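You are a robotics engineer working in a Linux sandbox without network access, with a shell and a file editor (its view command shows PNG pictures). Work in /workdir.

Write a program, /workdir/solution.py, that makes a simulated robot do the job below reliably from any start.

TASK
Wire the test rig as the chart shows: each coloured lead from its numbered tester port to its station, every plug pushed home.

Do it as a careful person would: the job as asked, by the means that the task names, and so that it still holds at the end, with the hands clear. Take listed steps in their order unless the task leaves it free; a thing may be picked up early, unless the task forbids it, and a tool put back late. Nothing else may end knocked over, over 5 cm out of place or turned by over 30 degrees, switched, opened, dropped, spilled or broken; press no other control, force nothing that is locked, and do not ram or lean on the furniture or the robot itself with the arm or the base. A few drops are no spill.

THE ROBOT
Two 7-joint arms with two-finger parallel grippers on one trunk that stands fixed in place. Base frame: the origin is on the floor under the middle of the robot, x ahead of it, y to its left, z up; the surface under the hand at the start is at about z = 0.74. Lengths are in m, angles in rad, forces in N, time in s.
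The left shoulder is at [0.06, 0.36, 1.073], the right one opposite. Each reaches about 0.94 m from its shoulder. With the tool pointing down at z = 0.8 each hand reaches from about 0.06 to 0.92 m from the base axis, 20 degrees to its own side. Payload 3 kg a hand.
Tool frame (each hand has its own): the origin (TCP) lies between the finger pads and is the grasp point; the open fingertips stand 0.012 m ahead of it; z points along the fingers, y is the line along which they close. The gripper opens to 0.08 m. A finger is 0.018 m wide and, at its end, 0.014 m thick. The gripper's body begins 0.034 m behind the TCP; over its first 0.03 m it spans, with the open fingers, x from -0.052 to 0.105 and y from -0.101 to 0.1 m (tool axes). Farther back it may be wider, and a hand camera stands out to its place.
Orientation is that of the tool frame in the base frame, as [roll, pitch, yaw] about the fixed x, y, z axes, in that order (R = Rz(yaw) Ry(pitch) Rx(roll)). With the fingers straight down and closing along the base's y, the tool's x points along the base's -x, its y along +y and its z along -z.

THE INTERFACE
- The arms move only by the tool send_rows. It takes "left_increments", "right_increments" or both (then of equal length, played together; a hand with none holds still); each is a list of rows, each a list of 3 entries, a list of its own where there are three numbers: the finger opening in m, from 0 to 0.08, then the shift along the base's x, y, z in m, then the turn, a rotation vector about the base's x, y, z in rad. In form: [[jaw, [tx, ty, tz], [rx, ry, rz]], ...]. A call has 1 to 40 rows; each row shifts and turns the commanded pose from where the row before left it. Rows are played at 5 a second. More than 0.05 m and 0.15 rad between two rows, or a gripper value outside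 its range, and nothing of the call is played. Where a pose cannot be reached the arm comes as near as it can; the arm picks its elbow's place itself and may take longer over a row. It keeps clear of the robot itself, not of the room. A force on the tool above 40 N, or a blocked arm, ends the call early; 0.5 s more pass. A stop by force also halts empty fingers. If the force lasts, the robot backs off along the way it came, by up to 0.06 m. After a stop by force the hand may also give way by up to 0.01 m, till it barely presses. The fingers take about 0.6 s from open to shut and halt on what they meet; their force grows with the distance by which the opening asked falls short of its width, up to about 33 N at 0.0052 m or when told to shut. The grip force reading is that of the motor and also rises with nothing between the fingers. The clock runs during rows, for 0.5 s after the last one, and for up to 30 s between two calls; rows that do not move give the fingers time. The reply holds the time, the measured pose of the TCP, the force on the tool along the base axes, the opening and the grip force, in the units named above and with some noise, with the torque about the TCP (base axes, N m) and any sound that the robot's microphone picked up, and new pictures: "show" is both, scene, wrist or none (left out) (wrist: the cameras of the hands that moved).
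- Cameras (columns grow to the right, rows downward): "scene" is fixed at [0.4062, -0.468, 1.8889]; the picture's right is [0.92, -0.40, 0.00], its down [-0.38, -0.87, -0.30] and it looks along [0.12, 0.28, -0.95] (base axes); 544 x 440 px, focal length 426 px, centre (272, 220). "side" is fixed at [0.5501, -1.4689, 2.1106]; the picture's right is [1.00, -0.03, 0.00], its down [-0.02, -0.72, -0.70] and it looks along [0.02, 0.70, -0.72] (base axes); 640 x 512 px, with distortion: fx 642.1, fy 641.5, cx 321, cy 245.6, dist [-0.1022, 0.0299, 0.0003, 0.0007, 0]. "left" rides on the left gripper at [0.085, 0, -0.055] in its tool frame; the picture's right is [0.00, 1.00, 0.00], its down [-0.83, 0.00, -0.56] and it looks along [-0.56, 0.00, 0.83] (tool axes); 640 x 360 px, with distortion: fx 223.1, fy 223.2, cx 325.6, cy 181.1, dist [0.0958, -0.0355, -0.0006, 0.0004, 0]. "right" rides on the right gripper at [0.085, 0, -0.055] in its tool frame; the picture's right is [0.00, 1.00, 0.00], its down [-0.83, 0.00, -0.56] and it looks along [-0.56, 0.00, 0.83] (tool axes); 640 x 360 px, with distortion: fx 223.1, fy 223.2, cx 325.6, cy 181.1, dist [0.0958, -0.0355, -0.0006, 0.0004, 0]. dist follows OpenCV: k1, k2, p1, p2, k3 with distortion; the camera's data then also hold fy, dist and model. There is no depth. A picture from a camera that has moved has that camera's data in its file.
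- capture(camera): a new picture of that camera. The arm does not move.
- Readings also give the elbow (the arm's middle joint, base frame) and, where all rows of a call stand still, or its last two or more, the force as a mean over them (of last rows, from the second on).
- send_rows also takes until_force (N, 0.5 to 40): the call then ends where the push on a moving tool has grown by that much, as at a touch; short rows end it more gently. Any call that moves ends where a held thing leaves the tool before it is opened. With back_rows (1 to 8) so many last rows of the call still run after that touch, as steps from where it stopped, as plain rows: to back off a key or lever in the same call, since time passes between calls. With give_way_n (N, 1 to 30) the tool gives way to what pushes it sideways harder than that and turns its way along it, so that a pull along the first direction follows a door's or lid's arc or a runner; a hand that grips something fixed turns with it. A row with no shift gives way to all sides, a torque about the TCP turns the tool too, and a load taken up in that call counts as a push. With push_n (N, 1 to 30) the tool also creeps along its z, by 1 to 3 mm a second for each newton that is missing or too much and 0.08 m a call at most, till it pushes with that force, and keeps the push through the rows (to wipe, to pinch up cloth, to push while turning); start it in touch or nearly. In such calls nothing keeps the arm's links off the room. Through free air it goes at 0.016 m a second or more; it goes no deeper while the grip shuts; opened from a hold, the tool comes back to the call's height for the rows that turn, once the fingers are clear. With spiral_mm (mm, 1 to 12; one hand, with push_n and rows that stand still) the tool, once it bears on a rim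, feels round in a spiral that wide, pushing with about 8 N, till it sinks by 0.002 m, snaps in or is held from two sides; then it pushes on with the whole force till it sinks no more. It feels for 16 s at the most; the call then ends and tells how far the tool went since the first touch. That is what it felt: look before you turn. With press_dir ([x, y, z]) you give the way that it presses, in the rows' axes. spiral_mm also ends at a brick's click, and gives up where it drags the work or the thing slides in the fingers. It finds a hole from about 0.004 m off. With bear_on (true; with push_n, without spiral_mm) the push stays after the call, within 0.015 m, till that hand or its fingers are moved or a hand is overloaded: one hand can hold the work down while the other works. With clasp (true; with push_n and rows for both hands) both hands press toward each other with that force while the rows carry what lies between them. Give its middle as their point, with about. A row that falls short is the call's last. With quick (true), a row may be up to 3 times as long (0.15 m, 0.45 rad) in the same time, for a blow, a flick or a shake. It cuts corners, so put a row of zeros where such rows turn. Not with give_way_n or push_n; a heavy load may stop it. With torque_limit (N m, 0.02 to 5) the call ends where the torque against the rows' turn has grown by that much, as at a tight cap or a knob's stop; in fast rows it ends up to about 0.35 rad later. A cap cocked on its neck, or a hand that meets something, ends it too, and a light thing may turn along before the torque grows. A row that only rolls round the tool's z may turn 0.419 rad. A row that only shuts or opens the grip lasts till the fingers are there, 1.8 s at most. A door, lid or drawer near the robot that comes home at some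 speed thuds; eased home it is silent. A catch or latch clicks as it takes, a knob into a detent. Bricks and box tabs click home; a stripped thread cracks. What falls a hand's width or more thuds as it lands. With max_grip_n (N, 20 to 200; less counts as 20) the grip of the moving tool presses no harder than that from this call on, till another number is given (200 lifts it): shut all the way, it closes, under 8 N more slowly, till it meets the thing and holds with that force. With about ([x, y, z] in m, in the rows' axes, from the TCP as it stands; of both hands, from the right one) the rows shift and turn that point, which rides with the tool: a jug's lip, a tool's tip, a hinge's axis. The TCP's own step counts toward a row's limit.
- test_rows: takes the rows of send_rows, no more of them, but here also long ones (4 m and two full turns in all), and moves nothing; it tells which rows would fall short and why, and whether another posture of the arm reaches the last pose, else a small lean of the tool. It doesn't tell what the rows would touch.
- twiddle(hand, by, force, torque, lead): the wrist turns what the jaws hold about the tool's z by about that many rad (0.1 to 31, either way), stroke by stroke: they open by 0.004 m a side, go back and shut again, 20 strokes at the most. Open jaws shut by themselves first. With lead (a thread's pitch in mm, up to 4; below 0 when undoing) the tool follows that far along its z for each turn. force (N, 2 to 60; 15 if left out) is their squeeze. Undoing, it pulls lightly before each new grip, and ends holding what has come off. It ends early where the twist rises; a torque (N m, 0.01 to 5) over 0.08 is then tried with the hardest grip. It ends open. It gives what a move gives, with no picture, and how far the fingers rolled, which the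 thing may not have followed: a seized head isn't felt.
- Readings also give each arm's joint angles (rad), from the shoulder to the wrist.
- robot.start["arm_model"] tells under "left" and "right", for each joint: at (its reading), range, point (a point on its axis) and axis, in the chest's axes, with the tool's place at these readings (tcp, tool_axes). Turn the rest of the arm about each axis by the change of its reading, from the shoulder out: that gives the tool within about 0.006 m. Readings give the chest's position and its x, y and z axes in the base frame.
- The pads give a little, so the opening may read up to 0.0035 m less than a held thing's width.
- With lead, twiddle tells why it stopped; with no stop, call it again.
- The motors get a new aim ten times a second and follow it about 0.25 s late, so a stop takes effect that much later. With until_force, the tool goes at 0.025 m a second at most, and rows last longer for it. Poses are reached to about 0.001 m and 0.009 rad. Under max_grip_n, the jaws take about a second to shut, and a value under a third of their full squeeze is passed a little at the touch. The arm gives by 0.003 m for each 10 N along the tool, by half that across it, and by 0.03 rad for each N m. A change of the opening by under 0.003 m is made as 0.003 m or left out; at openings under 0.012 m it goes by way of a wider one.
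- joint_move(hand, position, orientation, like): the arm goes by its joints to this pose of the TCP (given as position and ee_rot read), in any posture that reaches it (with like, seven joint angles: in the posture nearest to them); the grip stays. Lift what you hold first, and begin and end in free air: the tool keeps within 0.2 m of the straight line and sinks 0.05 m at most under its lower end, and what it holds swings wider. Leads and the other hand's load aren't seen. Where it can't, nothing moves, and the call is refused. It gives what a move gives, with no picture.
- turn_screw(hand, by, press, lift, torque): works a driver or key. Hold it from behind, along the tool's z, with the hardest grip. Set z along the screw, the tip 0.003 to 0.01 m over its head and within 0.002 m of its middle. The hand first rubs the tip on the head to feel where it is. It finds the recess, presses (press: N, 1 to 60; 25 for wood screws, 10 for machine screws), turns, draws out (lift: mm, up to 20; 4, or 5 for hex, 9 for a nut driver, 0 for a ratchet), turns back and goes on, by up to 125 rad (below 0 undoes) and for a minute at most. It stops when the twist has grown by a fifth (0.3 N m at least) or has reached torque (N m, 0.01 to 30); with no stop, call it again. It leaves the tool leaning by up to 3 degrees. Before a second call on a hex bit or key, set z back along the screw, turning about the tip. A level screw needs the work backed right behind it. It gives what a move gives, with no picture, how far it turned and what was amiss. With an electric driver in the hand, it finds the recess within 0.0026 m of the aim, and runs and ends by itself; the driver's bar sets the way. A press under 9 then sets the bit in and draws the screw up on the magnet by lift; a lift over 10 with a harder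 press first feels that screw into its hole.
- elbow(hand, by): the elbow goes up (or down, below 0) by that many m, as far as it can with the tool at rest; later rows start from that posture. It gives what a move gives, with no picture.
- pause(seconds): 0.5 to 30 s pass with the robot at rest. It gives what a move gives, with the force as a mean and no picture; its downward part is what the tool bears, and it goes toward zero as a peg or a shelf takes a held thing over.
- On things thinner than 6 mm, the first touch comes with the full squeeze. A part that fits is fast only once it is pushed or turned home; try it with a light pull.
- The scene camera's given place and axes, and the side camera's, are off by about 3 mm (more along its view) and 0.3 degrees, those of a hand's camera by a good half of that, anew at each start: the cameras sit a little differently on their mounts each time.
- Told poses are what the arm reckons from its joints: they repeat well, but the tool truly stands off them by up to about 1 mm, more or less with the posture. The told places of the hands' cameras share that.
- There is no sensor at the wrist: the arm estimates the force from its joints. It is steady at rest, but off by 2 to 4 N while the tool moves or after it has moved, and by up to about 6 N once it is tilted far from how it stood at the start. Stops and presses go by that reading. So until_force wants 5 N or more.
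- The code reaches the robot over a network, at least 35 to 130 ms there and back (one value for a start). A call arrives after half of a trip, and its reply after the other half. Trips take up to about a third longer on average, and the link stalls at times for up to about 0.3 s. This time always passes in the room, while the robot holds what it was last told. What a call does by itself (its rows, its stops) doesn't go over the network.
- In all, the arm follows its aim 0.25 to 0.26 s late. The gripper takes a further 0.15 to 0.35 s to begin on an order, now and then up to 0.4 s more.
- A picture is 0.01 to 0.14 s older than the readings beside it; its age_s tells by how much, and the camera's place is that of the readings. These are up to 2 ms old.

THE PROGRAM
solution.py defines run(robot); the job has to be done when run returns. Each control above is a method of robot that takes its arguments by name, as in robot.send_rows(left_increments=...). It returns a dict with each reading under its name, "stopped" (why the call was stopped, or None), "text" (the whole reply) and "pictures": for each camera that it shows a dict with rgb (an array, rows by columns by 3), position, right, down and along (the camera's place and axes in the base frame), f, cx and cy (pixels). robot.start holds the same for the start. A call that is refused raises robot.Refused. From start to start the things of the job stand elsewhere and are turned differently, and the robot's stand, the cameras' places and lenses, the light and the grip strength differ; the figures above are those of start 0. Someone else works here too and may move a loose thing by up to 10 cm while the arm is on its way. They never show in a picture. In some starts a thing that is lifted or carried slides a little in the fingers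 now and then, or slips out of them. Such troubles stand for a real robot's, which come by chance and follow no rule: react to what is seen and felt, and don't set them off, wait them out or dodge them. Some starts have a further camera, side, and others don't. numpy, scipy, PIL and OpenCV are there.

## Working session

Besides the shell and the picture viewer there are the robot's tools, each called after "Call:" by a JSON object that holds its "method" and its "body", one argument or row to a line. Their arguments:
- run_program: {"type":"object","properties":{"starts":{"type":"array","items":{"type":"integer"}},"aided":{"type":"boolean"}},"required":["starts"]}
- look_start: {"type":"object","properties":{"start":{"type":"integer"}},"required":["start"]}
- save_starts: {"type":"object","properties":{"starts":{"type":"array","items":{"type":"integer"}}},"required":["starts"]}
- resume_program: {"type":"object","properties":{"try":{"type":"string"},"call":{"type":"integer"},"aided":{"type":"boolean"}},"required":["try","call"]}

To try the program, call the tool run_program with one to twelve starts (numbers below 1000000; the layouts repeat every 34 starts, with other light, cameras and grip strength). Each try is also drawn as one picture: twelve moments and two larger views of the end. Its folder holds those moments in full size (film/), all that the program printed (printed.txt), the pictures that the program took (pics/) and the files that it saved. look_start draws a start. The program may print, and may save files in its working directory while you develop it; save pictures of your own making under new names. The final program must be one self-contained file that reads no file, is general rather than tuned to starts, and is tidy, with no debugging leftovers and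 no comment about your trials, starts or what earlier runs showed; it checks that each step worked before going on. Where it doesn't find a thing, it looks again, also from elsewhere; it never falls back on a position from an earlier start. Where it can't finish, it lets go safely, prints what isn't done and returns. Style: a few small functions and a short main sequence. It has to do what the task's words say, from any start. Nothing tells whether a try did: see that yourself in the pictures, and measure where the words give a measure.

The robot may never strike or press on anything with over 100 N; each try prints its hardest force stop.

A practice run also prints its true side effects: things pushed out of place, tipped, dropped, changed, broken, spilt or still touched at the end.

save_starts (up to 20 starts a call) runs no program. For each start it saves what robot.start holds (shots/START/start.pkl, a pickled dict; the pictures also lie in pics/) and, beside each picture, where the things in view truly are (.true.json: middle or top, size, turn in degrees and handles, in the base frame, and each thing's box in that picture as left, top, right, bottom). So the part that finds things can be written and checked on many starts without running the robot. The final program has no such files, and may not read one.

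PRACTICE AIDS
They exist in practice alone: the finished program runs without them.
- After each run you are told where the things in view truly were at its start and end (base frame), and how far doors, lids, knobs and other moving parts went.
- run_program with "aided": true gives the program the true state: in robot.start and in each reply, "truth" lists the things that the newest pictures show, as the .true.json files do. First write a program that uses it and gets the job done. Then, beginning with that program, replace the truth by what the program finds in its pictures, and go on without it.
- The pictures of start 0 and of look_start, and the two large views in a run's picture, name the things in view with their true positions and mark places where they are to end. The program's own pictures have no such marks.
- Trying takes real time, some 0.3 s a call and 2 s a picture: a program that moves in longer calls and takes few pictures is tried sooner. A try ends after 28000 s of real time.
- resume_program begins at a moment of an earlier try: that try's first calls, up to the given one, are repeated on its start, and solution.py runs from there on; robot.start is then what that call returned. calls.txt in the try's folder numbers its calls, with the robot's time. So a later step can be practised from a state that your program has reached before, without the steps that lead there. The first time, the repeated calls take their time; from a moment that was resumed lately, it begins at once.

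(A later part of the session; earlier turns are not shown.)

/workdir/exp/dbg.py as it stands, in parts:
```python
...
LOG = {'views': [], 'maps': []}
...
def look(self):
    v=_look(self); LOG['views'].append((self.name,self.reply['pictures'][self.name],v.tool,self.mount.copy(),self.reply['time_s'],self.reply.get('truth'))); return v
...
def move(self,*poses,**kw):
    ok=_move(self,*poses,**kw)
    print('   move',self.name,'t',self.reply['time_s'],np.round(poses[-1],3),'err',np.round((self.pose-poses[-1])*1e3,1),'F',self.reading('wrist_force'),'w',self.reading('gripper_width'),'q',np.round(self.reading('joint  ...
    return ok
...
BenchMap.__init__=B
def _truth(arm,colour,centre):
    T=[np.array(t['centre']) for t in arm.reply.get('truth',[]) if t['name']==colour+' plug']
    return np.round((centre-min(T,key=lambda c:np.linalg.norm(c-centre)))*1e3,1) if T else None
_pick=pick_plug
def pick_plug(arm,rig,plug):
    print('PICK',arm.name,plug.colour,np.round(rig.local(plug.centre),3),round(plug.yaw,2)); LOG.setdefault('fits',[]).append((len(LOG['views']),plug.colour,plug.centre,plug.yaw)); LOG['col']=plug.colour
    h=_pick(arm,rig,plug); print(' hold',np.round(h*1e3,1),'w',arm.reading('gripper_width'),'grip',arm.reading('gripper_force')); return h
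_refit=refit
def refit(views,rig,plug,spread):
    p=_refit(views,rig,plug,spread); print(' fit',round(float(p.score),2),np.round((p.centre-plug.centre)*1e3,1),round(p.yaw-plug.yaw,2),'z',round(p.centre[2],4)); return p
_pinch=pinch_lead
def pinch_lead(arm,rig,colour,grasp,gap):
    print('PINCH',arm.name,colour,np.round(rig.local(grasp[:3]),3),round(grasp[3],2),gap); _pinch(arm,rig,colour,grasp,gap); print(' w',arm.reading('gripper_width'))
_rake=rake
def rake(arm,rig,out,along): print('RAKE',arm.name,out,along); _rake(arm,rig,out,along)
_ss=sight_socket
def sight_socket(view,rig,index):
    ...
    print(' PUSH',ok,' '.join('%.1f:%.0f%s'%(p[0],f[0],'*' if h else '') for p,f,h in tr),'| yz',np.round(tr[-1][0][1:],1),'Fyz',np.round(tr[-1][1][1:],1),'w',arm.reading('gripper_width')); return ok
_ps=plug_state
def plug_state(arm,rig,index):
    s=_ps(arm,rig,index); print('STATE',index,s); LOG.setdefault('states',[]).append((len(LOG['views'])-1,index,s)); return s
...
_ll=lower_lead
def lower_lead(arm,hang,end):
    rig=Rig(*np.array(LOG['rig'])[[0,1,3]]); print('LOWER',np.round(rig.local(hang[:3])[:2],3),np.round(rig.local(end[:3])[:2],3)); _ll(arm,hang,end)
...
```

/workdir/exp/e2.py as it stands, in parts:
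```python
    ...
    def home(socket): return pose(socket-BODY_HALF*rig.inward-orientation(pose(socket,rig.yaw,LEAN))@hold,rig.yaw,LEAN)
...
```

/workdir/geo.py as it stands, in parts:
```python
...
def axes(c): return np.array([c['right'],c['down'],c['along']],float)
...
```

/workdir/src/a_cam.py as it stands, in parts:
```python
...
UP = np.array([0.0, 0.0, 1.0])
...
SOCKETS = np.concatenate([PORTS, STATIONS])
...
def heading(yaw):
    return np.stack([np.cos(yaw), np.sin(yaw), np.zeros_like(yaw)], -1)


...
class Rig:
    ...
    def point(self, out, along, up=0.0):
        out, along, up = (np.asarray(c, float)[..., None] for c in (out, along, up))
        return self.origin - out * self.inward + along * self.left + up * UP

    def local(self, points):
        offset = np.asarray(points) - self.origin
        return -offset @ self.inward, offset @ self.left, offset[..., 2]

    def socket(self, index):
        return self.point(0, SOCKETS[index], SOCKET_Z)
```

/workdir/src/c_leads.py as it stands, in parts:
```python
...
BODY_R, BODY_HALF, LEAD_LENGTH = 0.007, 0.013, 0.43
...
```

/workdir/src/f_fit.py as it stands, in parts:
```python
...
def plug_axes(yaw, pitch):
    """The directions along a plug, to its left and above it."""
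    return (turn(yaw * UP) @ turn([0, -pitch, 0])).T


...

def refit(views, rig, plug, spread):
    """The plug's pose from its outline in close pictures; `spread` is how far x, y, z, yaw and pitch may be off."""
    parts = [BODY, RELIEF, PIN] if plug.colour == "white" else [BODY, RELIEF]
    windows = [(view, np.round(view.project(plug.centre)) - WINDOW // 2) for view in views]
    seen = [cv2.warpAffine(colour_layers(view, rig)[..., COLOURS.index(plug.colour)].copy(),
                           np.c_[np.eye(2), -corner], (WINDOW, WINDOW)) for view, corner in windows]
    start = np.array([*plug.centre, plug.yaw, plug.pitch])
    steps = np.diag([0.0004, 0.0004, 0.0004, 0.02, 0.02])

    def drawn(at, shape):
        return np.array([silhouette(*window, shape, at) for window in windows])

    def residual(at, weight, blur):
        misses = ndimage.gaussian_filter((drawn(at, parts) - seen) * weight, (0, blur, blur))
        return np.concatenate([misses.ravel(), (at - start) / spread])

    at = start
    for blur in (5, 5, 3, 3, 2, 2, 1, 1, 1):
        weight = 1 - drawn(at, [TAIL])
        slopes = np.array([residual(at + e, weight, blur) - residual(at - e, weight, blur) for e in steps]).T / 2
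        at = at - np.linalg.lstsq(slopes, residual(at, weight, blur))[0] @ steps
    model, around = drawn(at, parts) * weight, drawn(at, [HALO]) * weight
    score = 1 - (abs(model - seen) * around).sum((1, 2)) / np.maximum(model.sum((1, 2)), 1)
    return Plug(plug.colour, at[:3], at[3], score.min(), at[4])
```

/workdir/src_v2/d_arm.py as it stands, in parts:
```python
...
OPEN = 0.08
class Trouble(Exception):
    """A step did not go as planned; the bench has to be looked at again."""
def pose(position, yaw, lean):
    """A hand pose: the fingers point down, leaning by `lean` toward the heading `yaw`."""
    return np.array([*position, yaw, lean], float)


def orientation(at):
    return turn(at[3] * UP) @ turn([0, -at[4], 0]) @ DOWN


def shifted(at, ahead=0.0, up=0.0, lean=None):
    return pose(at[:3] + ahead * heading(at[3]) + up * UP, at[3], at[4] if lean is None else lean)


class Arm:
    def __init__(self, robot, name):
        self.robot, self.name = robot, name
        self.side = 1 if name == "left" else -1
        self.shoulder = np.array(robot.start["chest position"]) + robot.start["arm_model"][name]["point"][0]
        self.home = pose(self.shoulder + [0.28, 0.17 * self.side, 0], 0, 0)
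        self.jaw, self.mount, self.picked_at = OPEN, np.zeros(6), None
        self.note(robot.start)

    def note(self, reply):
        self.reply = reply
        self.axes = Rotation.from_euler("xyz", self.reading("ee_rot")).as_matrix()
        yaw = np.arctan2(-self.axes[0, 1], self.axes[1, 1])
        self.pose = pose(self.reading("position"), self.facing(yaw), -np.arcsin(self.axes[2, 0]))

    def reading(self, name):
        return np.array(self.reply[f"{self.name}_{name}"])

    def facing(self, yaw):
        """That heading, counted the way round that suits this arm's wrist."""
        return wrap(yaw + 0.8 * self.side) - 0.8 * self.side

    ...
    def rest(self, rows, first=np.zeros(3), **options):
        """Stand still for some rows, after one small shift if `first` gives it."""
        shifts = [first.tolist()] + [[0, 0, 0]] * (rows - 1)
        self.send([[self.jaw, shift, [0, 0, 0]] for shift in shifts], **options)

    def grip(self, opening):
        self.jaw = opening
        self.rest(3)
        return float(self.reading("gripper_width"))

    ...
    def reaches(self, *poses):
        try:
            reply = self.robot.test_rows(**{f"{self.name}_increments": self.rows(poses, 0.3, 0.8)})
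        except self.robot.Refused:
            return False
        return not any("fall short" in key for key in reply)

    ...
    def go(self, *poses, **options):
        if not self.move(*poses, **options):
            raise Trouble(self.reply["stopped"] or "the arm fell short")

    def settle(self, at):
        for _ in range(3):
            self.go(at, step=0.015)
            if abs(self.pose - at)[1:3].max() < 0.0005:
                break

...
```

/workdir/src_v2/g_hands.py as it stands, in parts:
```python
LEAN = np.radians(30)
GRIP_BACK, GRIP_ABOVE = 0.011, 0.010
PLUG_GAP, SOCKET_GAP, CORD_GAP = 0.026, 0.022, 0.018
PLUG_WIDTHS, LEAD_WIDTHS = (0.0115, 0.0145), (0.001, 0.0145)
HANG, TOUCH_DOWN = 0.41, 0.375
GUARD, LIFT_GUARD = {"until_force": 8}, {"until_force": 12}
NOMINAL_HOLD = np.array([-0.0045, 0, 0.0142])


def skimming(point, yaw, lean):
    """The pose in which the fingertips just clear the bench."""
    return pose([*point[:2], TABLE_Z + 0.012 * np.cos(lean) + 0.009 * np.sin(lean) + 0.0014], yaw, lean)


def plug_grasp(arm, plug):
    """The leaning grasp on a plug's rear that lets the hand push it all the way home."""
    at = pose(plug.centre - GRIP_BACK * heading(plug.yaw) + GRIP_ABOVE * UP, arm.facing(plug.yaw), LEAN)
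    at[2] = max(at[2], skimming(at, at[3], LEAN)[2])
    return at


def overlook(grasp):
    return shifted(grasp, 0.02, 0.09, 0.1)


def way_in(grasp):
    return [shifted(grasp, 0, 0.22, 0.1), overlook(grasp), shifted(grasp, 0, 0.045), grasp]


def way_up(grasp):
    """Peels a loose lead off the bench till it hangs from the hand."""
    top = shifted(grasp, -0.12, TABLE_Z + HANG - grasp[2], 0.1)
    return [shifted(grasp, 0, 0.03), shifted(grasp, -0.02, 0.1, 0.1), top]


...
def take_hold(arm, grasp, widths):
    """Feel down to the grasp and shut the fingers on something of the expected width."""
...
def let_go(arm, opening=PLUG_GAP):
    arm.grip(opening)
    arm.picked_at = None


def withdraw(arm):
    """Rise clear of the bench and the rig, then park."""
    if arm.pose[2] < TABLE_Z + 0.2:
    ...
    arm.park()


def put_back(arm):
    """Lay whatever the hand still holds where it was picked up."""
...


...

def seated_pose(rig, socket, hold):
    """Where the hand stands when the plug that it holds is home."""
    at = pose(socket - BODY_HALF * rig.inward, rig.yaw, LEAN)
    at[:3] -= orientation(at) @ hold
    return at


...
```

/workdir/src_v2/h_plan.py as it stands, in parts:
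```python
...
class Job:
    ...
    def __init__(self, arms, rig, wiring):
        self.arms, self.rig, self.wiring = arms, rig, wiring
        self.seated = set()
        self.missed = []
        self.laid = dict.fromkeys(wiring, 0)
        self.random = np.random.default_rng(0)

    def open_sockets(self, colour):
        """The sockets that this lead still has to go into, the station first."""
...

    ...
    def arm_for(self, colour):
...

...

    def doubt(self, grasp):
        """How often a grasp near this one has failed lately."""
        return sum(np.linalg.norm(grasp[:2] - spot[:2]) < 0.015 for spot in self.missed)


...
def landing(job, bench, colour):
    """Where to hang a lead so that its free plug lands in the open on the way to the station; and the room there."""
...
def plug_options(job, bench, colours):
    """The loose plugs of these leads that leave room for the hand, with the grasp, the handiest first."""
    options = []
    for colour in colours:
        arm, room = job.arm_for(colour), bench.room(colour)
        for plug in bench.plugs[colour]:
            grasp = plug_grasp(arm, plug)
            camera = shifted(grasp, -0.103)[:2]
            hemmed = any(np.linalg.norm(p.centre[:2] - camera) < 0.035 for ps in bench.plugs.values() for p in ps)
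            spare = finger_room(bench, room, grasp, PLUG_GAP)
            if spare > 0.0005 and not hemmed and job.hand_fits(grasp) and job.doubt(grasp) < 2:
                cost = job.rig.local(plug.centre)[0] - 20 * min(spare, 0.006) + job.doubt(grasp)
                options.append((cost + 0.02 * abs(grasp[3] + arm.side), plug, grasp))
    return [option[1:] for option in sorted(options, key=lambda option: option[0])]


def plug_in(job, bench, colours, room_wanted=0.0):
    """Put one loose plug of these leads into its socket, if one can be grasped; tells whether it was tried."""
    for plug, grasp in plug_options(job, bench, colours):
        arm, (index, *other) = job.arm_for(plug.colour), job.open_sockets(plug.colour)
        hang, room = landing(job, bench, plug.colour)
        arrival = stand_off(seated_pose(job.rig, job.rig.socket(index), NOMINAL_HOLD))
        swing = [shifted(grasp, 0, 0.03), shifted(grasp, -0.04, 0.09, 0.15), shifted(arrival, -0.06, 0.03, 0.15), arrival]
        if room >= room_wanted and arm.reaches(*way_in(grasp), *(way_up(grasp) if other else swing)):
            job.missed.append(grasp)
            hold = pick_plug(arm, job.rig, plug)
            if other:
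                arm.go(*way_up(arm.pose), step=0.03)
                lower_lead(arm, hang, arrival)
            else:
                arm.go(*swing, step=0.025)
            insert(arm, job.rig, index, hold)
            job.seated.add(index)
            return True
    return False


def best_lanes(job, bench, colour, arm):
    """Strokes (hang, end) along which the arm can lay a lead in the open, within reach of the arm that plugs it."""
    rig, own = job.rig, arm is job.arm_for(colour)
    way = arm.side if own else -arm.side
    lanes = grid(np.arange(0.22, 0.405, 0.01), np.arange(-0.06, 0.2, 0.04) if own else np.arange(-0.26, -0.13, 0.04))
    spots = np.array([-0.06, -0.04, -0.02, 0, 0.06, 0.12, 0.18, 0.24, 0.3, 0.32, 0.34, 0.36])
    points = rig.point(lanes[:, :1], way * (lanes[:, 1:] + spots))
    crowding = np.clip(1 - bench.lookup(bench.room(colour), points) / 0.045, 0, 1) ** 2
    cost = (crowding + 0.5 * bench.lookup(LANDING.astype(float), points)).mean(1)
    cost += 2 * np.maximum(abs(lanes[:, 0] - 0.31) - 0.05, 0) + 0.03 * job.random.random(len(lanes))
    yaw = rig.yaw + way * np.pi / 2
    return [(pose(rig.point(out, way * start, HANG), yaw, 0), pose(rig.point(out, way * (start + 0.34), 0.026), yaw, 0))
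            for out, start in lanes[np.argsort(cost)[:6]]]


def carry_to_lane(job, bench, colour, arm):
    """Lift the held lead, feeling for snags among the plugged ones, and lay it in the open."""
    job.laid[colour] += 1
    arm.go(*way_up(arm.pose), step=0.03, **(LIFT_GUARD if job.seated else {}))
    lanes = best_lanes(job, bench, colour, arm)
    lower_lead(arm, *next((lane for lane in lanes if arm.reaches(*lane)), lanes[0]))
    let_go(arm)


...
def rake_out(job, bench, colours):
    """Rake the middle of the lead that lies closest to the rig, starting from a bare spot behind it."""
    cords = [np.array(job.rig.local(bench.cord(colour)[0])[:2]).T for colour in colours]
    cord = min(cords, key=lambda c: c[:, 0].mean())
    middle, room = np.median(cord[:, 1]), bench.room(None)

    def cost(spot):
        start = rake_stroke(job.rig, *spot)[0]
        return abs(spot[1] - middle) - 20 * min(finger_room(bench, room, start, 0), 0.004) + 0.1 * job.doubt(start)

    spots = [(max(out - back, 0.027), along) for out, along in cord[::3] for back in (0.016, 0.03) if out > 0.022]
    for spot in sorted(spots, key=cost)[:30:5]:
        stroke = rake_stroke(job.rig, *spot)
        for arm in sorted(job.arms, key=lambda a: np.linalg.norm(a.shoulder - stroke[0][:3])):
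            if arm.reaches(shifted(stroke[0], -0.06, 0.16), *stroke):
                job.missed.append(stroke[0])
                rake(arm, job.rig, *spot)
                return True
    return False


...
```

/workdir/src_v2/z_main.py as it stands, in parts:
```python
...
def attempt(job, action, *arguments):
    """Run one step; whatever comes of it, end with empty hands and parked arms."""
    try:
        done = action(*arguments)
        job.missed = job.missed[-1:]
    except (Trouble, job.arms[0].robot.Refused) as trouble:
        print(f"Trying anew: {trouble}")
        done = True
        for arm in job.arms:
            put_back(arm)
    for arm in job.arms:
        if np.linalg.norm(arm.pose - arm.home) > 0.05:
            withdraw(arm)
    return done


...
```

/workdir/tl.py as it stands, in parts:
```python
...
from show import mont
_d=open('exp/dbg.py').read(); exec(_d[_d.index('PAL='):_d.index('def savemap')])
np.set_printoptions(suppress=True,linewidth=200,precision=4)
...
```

```bash
cd /workdir; sed -i 's/^FINGERTIP = .*/FINGERTIP = np.array([0.0088, 0.0518, 0.0084])/' src/a_cam.py
python - <<'E'
s=open('src/d_arm.py').read()
s=s.replace('''self.jaw, self.mount, self.picked_at = OPEN, np.zeros(6), None''','''self.jaw, self.mount, self.picked_at, self.heard = OPEN, np.zeros(6), None, ""''')
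s=s.replace('''        self.reply = reply
''','''        self.reply = reply
        self.heard += reply.get("heard", "")
''')
s=s.replace('''    def facing(self, yaw):''','''    def force(self):
        return np.array(self.reply.get(f"{self.name}_mean force", self.reading("wrist_force")))

    def facing(self, yaw):''')
open('src/d_arm.py','w').write(s)

s=open('src/g_hands.py').read()
s=s.replace('''GUARD, LIFT_GUARD = {"until_force": 8}, {"until_force": 12}
NOMINAL_HOLD = np.array([-0.0045, 0, 0.0142])
''','''GUARD, LIFT_GUARD = {"until_force": 8}, {"until_force": 12}
LEVEL_HOLD = (np.array([-0.0045, 0, 0.0142]), LEAN)
HOLE_SEARCH = np.array([(0, 0), (0, 3), (0, -3), (3, 0), (-3, 0), (0, 6), (0, -6), (0, 9)]) / 1000
WIGGLES = np.array([(0, 2), (0, 2), (0, -6), (2, 3), (-4, 0)]) / 1000
''')
a=s.index('def plug_grasp'); b=s.index('def overlook')
s=s[:a]+'''def plug_grasp(arm, plug):
    """The leaning grasp on a plug's rear that lets the hand push it all the way home."""
    axis, _, above = plug_axes(plug.yaw, plug.pitch)
    at = pose(plug.centre - GRIP_BACK * axis + GRIP_ABOVE * above, arm.facing(plug.yaw), LEAN + min(plug.pitch, 0.03))
    at[2] = max(at[2], skimming(at, *at[3:])[2])
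    return at


'''+s[b:]
a=s.index('def pick_plug'); b=s.index('def pinch_lead')
s=s[:a]+'''def sight_plug(arm, rig, plug):
    """A plug's exact pose, from close pictures taken over it and from one side."""
    high, over = way_in(plug_grasp(arm, plug))[:2]
    aside = 0.09 * np.cross(UP, heading(over[3]))
    aside *= min((1, -1), key=lambda way: abs(rig.local(over[:3] + way * aside)[0] - 0.25))
    arm.go(high)
    arm.move(pose(over[:3] + aside, *over[3:]))
    views = [arm.look()]
    arm.go(over)
    views.append(arm.look())
    plug = max((refit(views, rig, plug, pitch) for pitch in (0, -0.5)), key=lambda p: p.score)
    if plug.score < 0.75:
        raise Trouble("the plug is not where it was seen")
    return plug


def pick_plug(arm, rig, plug):
    """Grasp a plug; gives the hold: the plug's centre in the tool frame, and the lean at which it is level."""
    arm.jaw = PLUG_GAP
    plug = sight_plug(arm, rig, plug)
    arm.go(shifted(plug_grasp(arm, plug), 0, 0.045))
    take_hold(arm, plug_grasp(arm, plug), PLUG_WIDTHS)
    return arm.axes.T @ (plug.centre - arm.pose[:3]) * [1, 0, 1], arm.pose[4] - plug.pitch


'''+s[b:]
a=s.index('def seated_pose')
s=s[:a]+'''def seated_pose(rig, index, hold=LEVEL_HOLD):
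    """Where the hand stands when the plug that it holds is home; a plug goes in best a trace high and nose down."""
    centre, level = hold
    lean = max(level - 0.025, LEAN - 0.07)
    axis = plug_axes(rig.yaw, lean - level)[0]
    at = pose(rig.socket(index) + 0.004 * rig.inward + 0.0005 * UP - (BODY_HALF + 0.004) * axis, rig.yaw, lean)
    at[:3] -= orientation(at) @ centre
    return at


def stand_off(seated):
    return shifted(seated, -0.035, 0.035)


def push(arm, rig, seated, idle):
    """Press on in small steps and ease off again; tells whether the plug is "home", on the "rim" or "jammed"."""
    for _ in range(16):
        arm.rest(3, 0.0015 * rig.inward)
        force, short = (idle - arm.force()) @ rig.inward, (seated - arm.pose)[:3] @ rig.inward
        outcome = "home" if "snap" in arm.heard else "rim" if short > 0.007 else "jammed"
        if arm.reply["stopped"] or short < -0.004 or force > {"home": 13, "rim": 10, "jammed": 19}[outcome]:
            break
    arm.rest(1, -max(force, 0) / 3000 * rig.inward)
    return "home" if "snap" in arm.heard else outcome


def push_home(arm, rig, seated):
    """Push the held plug in; if it jams on the way, wiggle it and push again."""
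    arm.heard = ""
    arm.rest(2)
    idle = arm.force()
    outcome = push(arm, rig, seated, idle)
    for left, up in WIGGLES:
        if outcome == "jammed":
            arm.rest(1, left * rig.left + up * UP)
            outcome = push(arm, rig, seated, idle)
    return outcome


def insert(arm, rig, seated):
    """From the stand-off, put the held plug in, trying around the hole if the pin meets the rim; tells whether it is home."""
    if arm.reading("gripper_width") < PLUG_WIDTHS[0]:
        raise Trouble("the plug has slipped")
    arm.go(shifted(seated, -0.025), step=0.02)
    for left, up in HOLE_SEARCH:
        arm.settle(shifted(seated, -0.013, up) + pose(left * rig.left, 0, 0))
        outcome = push_home(arm, rig, seated)
        if outcome == "home":
            release_plug(arm)
            return True
        arm.move(shifted(arm.pose, -0.006 if outcome == "rim" else -0.02), step=0.004)
        if outcome == "jammed":
            break
    arm.move(shifted(seated, -0.1, 0.05), step=0.02)
    return False


def release_plug(arm):
    let_go(arm, SOCKET_GAP)
    arm.move(shifted(arm.pose, -0.02, 0.02), step=0.015)


def grasp_in_socket(arm, grasp):
    arm.jaw = SOCKET_GAP
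    arm.go(shifted(grasp, -0.08, 0.16), shifted(grasp, -0.005, 0.045))
    take_hold(arm, grasp, PLUG_WIDTHS)


def pull_plug(arm, rig, index):
    """Take a seated plug by the grasp that put it in, and draw it out."""
    seated = seated_pose(rig, index)
    grasp_in_socket(arm, seated)
    arm.picked_at = skimming(rig.point(0.24, SOCKETS[index]), rig.yaw, 0)
    arm.go(shifted(seated, -0.03), step=0.002)


def press_home(arm, rig, index):
    """Take a plug that sticks out of its socket and push it home."""
    seated = seated_pose(rig, index)
    grasp_in_socket(arm, shifted(seated, -0.005))
    push_home(arm, rig, seated)
    release_plug(arm)
'''
open('src/g_hands.py','w').write(s)

s=open('src/f_fit.py').read()
s=s.replace('''def refit(views, rig, plug, spread):
    """The plug's pose from its outline in close pictures; `spread` is how far x, y, z, yaw and pitch may be off."""''','''def refit(views, rig, plug, pitch):
    """The plug's pose from its outline in close pictures, searched from a first guess at its pitch."""''').replace("plug.yaw, plug.pitch])","plug.yaw, pitch])").replace("(at - start) / spread","(at - start) / [0.02, 0.02, 0.01, 0.5, 0.5]")
open('src/f_fit.py','w').write(s)

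s=open('src/h_plan.py').read()
s=s.replace("self.missed = []","self.tried = {colour: [] for colour in (None, *wiring)}")
s=s.replace('''    def doubt(self, grasp):
        """How often a grasp near this one has failed lately."""
        return sum(np.linalg.norm(grasp[:2] - spot[:2]) < 0.015 for spot in self.missed)''','''    def doubt(self, colour, grasp):
        """How often a grasp near this one has been tried since the lead last moved."""
        return sum(np.linalg.norm(grasp[:2] - spot[:2]) < 0.015 for spot in self.tried[colour])''')
s=s.replace("job.doubt(grasp)","job.doubt(colour, grasp)").replace("job.doubt(start)","job.doubt(None, start)").replace("job.missed.append(stroke[0])","job.tried[None].append(stroke[0])")
s=s.replace('''                job.missed.append(grasp)
                pinch_lead''','''                job.tried[colour].append(grasp)
                pinch_lead''')
a=s.index('def plug_in'); b=s.index('def best_lanes')
s=s[:a]+'''def swing(grasp, arrival):
    """The low way from the bench to a socket, for a plug whose lead is plugged in at the other end."""
    return [shifted(grasp, 0, 0.03), shifted(grasp, -0.04, 0.09, 0.15), shifted(arrival, -0.06, 0.03, 0.15), arrival]


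def plug_in(job, bench, colours, room_wanted=0.0):
    """Put one loose plug of these leads into its socket, if one can be grasped; tells whether it was tried."""
    for plug, grasp in plug_options(job, bench, colours):
        colour, rig = plug.colour, job.rig
        arm, (index, *other) = job.arm_for(colour), job.open_sockets(colour)
        hang, room = landing(job, bench, colour)
        way_on = way_up(grasp) if other else swing(grasp, stand_off(seated_pose(rig, index)))
        if room < room_wanted or not arm.reaches(*way_in(grasp), *way_on):
            continue
        job.tried[colour].append(grasp)
        seated = seated_pose(rig, index, pick_plug(arm, rig, plug))
        if other:
            lift_lead(arm)
            lower_lead(arm, hang, stand_off(seated))
        else:
            arm.go(*swing(arm.pose, stand_off(seated)), step=0.025)
        if insert(arm, rig, seated):
            job.seated.add(index)
            job.tried[colour].clear()
        elif other:
            carry_to_lane(job, bench, colour, arm)
        else:
            put_back(arm)
        return True
    return False


'''+s[b:]
s=s.replace('''    """Lift the held lead, feeling for snags among the plugged ones, and lay it in the open."""
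    job.laid[colour] += 1
    arm.go(*way_up(arm.pose), step=0.03, **(LIFT_GUARD if job.seated else {}))
''','''    """Lift the held lead and lay it in the open."""
    job.laid[colour] += 1
    lift_lead(arm)
    job.tried[colour].clear()
''')
open('src/h_plan.py','w').write(s)

s=open('src/g_hands.py').read()
s=s.replace('''def lower_lead(arm''','''def lift_lead(arm):
    """Lift the held lead till it hangs; stops if it snags."""
    arm.go(*way_up(arm.pose), step=0.03, **LIFT_GUARD)


def lower_lead(arm''')
open('src/g_hands.py','w').write(s)
s=open('src/z_main.py').read()
s=s.replace("        job.missed = job.missed[-1:]\n","")
open('src/z_main.py','w').write(s)

s=open('exp/dbg.py').read()
a=s.index('def _truth'); b=s.index('_pinch=pinch_lead')
s=s[:a]+'''def _truth(arm,colour,centre):
    T=[t for t in arm.reply.get('truth',[]) if t['name']==colour+' plug']
    if not T: return None
    t=min(T,key=lambda t:np.linalg.norm(t['centre']-centre)); return np.round((centre-t['centre'])*1e3,1),t.get('tilt')
_pick=pick_plug
def pick_plug(arm,rig,plug):
    print('PICK',arm.name,plug.colour,np.round(rig.local(plug.centre),3),round(plug.yaw,2)); LOG.setdefault('fits',[]).append((len(LOG['views']),plug.colour,plug.centre,plug.yaw)); LOG['col']=plug.colour
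    h=_pick(arm,rig,plug); print(' hold',np.round(h[0]*1e3,1),'level',round(np.degrees(h[1]),1),'w',arm.reading('gripper_width'),'grip',arm.reading('gripper_force')); return h
_sp=sight_plug
def sight_plug(arm,rig,plug):
    p=_sp(arm,rig,plug); print(' SIGHT score %.2f pitch %.1f z %.1f'%(p.score,np.degrees(p.pitch),p.centre[2]*1e3-747),'truth',_truth(arm,p.colour,p.centre)); return p
_refit=refit
def refit(views,rig,plug,pitch):
    p=_refit(views,rig,plug,pitch); print(' fit',round(float(p.score),2),np.round((p.centre-plug.centre)*1e3,1),round(p.yaw-plug.yaw,2),'pitch %.1f'%np.degrees(p.pitch)); return p
'''+s[b:]
a=s.index('_ss=sight_socket'); b=s.index('_ps=plug_state')
s=s[:a]+'''_insert=insert
STAND=True
def insert(arm,rig,seated):
    index=int(np.argmin(abs(SOCKETS-rig.local(seated[:3])[1])))
    if STAND: arm.look(); LOG.setdefault('stand',[]).append((len(LOG['views'])-1,LOG['col'],index))
    print(' socket',index); ok=_insert(arm,rig,seated); print(' INSERT',ok); return ok
_push=push
def push(arm,rig,seated,idle):
    tr=[]; rest=arm.rest
    def r(*a,**kw):
        rest(*a,**kw)
        if a[0]>1: tr.append(((arm.pose-seated)[:3]*1e3,idle-arm.force(),arm.reply.get('heard')))
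    arm.rest=r
    try: ok=_push(arm,rig,seated,idle)
    finally: del arm.rest
    print(' PUSH',ok,' '.join('%.1f:%.0f%s'%(p[0],f[0],'*' if h else '') for p,f,h in tr),'| yz',np.round(tr[0][0][1:],1),np.round(tr[-1][0][1:],1),'Fyz',np.round(tr[-1][1][1:],1),'w',arm.reading('gripper_width')); return ok
'''+s[b:]
open('exp/dbg.py','w').write(s)
E
cat > exp/tol.py <<'E'


class Done(Exception): pass
_ins = insert
def insert(arm, rig, seated):
    try:
        assert _ins(arm, rig, seated)
        index = int(np.argmin(abs(SOCKETS - rig.local(seated[:3])[1])))
        if index > 6: return True
        base = seated_pose(rig, index); tip = rig.socket(index)
        def draw(by):
            arm.go(shifted(base, -0.003, 0.02)); arm.settle(base); arm.grip(0.0); arm.go(shifted(base, -by), step=0.002)
        for dy, dz, dp in [(0,0,6),(0,-1.5,0),(0,0,9),(0,-5,0),(0,5,0),(0,0,6),(0,-1.5,3),(3.5,0,0),(0,0,12),(0,0,9),(-3.5,0,0),(0,0,6),(0,-7,0),(0,0,-4)]:
            draw(0.02)
            at = pose(tip, base[3], base[4] + np.radians(dp)); at[:3] += orientation(at) @ orientation(base).T @ (base[:3] - tip) + [0, dy / 1e3, dz / 1e3]
            print('TRIAL', arm.name, index, (dy, dz, dp))
            if not _insert(arm, rig, at):
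                print('   FAILED'); assert _insert(arm, rig, base)
        for by in (0.004, 0.006, 0.008):
            draw(by); arm.rest(2); print('PROUD', by, np.round((arm.pose - base)[:3] * 1e3, 1), arm.heard[-8:]); release_plug(arm); withdraw(arm)
            s = plug_state(arm, rig, index)
            if s == 'missing': break
            if s == 'proud': press_home(arm, rig, index); withdraw(arm); plug_state(arm, rig, index)
            arm.jaw = SOCKET_GAP; arm.go(shifted(base, -0.08, 0.16), shifted(base, -0.005, 0.045))
    except (Trouble, AssertionError) as e: print('ENDED', repr(e))
    raise Done
STEPS = 14
E
./build.sh exp/dbg.py exp/tol.py
```

```text
1216 solution.py
```

Call:
{"method": "run_program", "body": {
  "starts": [0,5,7],
  "aided": true
}}

```text
start 0: the program ran to its end; ended at 1083 s after 713 calls; force stops 2, the hardest at 40 N; side effects: none; picture: runs/018_start0/film.png
truly, at the start (base frame, m): red lead middle [0.471, -0.27, 0.743]; red plug middle [0.481, -0.078, 0.747], turned 3.0 degrees; red plug middle [0.46, -0.461, 0.747], turned 171.0 degrees; white lead middle [0.53, -0.406, 0.743]; white plug middle [0.56, -0.217, 0.747], turned -5.0 degrees; white plug middle [0.499, -0.596, 0.747], turned 162.0 degrees; blue lead middle [0.589, 0.14, 0.743]; blue plug middle [0.586, 0.332, 0.747], turned 8.0 degrees; blue plug middle [0.591, -0.052, 0.747], turned 169.0 degrees; green lead middle [0.62, -0.454, 0.743]; green plug middle [0.626, -0.262, 0.747], turned 2.0 degrees; green plug middle [0.613, -0.645, 0.747], turned 170.0 degrees; orange lead middle [0.639, -0.35, 0.743]; orange plug middle [0.646, -0.159, 0.747], turned 1.0 degrees; orange plug middle [0.63, -0.542, 0.747], turned 170.0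 degrees; yellow lead middle [0.502, 0.008, 0.743]
truly, at the end (base frame, m): red lead middle [0.467, -0.27, 0.743]; red plug middle [0.481, -0.078, 0.747], turned 56.0 degrees; red plug middle [0.459, -0.462, 0.747], turned 29.0 degrees; white lead middle [0.354, -0.135, 0.743]; white plug middle [0.355, -0.327, 0.747], turned -178.0 degrees; white plug middle [0.363, 0.056, 0.748], turned 68.0 degrees; blue lead middle [0.615, -0.022, 0.758]; blue plug middle [0.709, -0.101, 0.78], turned 89.0 degrees; blue plug middle [0.71, 0.05, 0.78], turned -89.0 degrees; green lead middle [0.411, -0.466, 0.743]; green plug middle [0.41, -0.274, 0.747], turned -179.0 degrees; green plug middle [0.401, -0.657, 0.748], turned -108.0 degrees; orange lead middle [0.338, -0.463, 0.751]; orange plug middle [0.335, -0.272, 0.747], turned 9.0 degrees; orange plug middle [0.322, -0.654, 0.75], turned -179.0 degrees; yellow lead middle [0.502, 0.008, 0.743]
rk_on
    return plug_in(job, bench, begun) or start_over(job, bench, begun[0])
           ~~~~~~~^^^^^^^^^^^^^^^^^^^
  File "solution.py", line 914, in plug_in
    if insert(arm, rig, seated):
       ~~~~~~^^^^^^^^^^^^^^^^^^
  File "solution.py", line 1215, in insert
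    raise Done
<run_path>.Done

<run_path>.Done

start 5: the program ran to its end; ended at 778 s after 481 calls; force stops 0; side effects: purple lead b is still touched; picture: runs/018_start5/film.png
truly, at the start (base frame, m): red lead middle [0.425, -0.291, 0.743]; red plug middle [0.375, -0.106, 0.747], turned 21.0 degrees; red plug middle [0.475, -0.476, 0.747], turned -171.0 degrees; white lead middle [0.52, -0.357, 0.743]; white plug middle [0.484, -0.168, 0.747], turned 15.0 degrees; white plug middle [0.554, -0.545, 0.747], turned -178.0 degrees; blue lead middle [0.636, 0.231, 0.743]; blue plug middle [0.694, 0.414, 0.747], turned -11.0 degrees; blue plug middle [0.577, 0.049, 0.747], turned 150.0 degrees; green lead middle [0.571, -0.349, 0.743]; green plug middle [0.533, -0.161, 0.747], turned 15.0 degrees; green plug middle [0.606, -0.538, 0.747], turned -177.0 degrees; orange lead middle [0.676, -0.398, 0.743]; orange plug middle [0.647, -0.209, 0.747], turned 12.0 degrees; orange plug middle [0.704, -0.588, 0.747], turned -179.0 degrees; yellow lead middle [0.425, 0.035, 0.743]
truly, at the end (base frame, m): red lead middle [0.423, -0.291, 0.743]; red plug middle [0.375, -0.106, 0.747], turned 14.0 degrees; red plug middle [0.46, -0.479, 0.747], turned -171.0 degrees; white lead middle [0.347, -0.163, 0.744]; white plug middle [0.342, -0.355, 0.747], turned -4.0 degrees; white plug middle [0.352, 0.028, 0.749], turned 103.0 degrees; blue lead middle [0.455, 0.239, 0.744]; blue plug middle [0.446, 0.047, 0.747], turned -5.0 degrees; blue plug middle [0.463, 0.429, 0.749], turned 88.0 degrees; green lead middle [0.383, -0.418, 0.743]; green plug middle [0.382, -0.227, 0.747], turned -177.0 degrees; green plug middle [0.372, -0.609, 0.748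], turned -115.0 degrees; orange lead middle [0.343, -0.416, 0.743]; orange plug middle [0.335, -0.226, 0.747], turned -167.0 degrees; orange plug middle [0.323, -0.606, 0.748], turned -126.0 degrees; yellow lead middle [0.425, 0.035, 0.743]
rk_on
    return plug_in(job, bench, begun) or start_over(job, bench, begun[0])
           ~~~~~~~^^^^^^^^^^^^^^^^^^^
  File "solution.py", line 914, in plug_in
    if insert(arm, rig, seated):
       ~~~~~~^^^^^^^^^^^^^^^^^^
  File "solution.py", line 1215, in insert
    raise Done
<run_path>.Done

<run_path>.Done

start 7: the program ran to its end; ended at 825 s after 522 calls; force stops 1, the hardest at 40 N; side effects: none; picture: runs/018_start7/film.png
truly, at the start (base frame, m): red lead middle [0.393, -0.17, 0.743]; red plug middle [0.421, 0.02, 0.747], turned -3.0 degrees; red plug middle [0.365, -0.36, 0.747], turned 166.0 degrees; white lead middle [0.633, -0.385, 0.745]; white plug middle [0.687, -0.202, 0.747], turned 157.0 degrees; white plug middle [0.592, -0.571, 0.747], turned -15.0 degrees; blue lead middle [0.7, 0.296, 0.743]; blue plug middle [0.735, 0.484, 0.747], turned -6.0 degrees; blue plug middle [0.669, 0.106, 0.747], turned 21.0 degrees; green lead middle [0.629, -0.223, 0.746]; green plug middle [0.579, -0.04, 0.747], turned 17.0 degrees; green plug middle [0.681, -0.406, 0.747], turned -152.0 degrees; orange lead middle [0.637, -0.315, 0.745]; orange plug middle [0.641, -0.126, 0.747], turned -180.0 degrees; orange plug middle [0.639, -0.506, 0.747], turned 0.0 degrees; yellow lead middle [0.519, 0.13, 0.743]
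truly, at the end (base frame, m): red lead middle [0.393, -0.17, 0.743]; red plug middle [0.421, 0.02, 0.747], turned -4.0 degrees; red plug middle [0.365, -0.36, 0.747], turned 169.0 degrees; white lead middle [0.342, -0.076, 0.744]; white plug middle [0.334, -0.268, 0.747], turned -5.0 degrees; white plug middle [0.345, 0.114, 0.749], turned 70.0 degrees; blue lead middle [0.615, 0.074, 0.758]; blue plug middle [0.71, 0.15, 0.78], turned -129.0 degrees; blue plug middle [0.71, 0.0, 0.78], turned -139.0 degrees; green lead middle [0.497, -0.357, 0.745]; green plug middle [0.464, -0.178, 0.748], turned 26.0 degrees; green plug middle [0.454, -0.536, 0.747], turned 174.0 degrees; orange lead middle [0.489, -0.374, 0.748]; orange plug middle [0.499, -0.564, 0.749], turned 23.0 degrees; orange plug middle [0.498, -0.184, 0.748], turned 159.0 degrees; yellow lead middle [0.474, 0.131, 0.743]
rk_on
    return plug_in(job, bench, begun) or start_over(job, bench, begun[0])
           ~~~~~~~^^^^^^^^^^^^^^^^^^^
  File "solution.py", line 914, in plug_in
    if insert(arm, rig, seated):
       ~~~~~~^^^^^^^^^^^^^^^^^^
  File "solution.py", line 1215, in insert
    raise Done
<run_path>.Done

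<run_path>.Done
```

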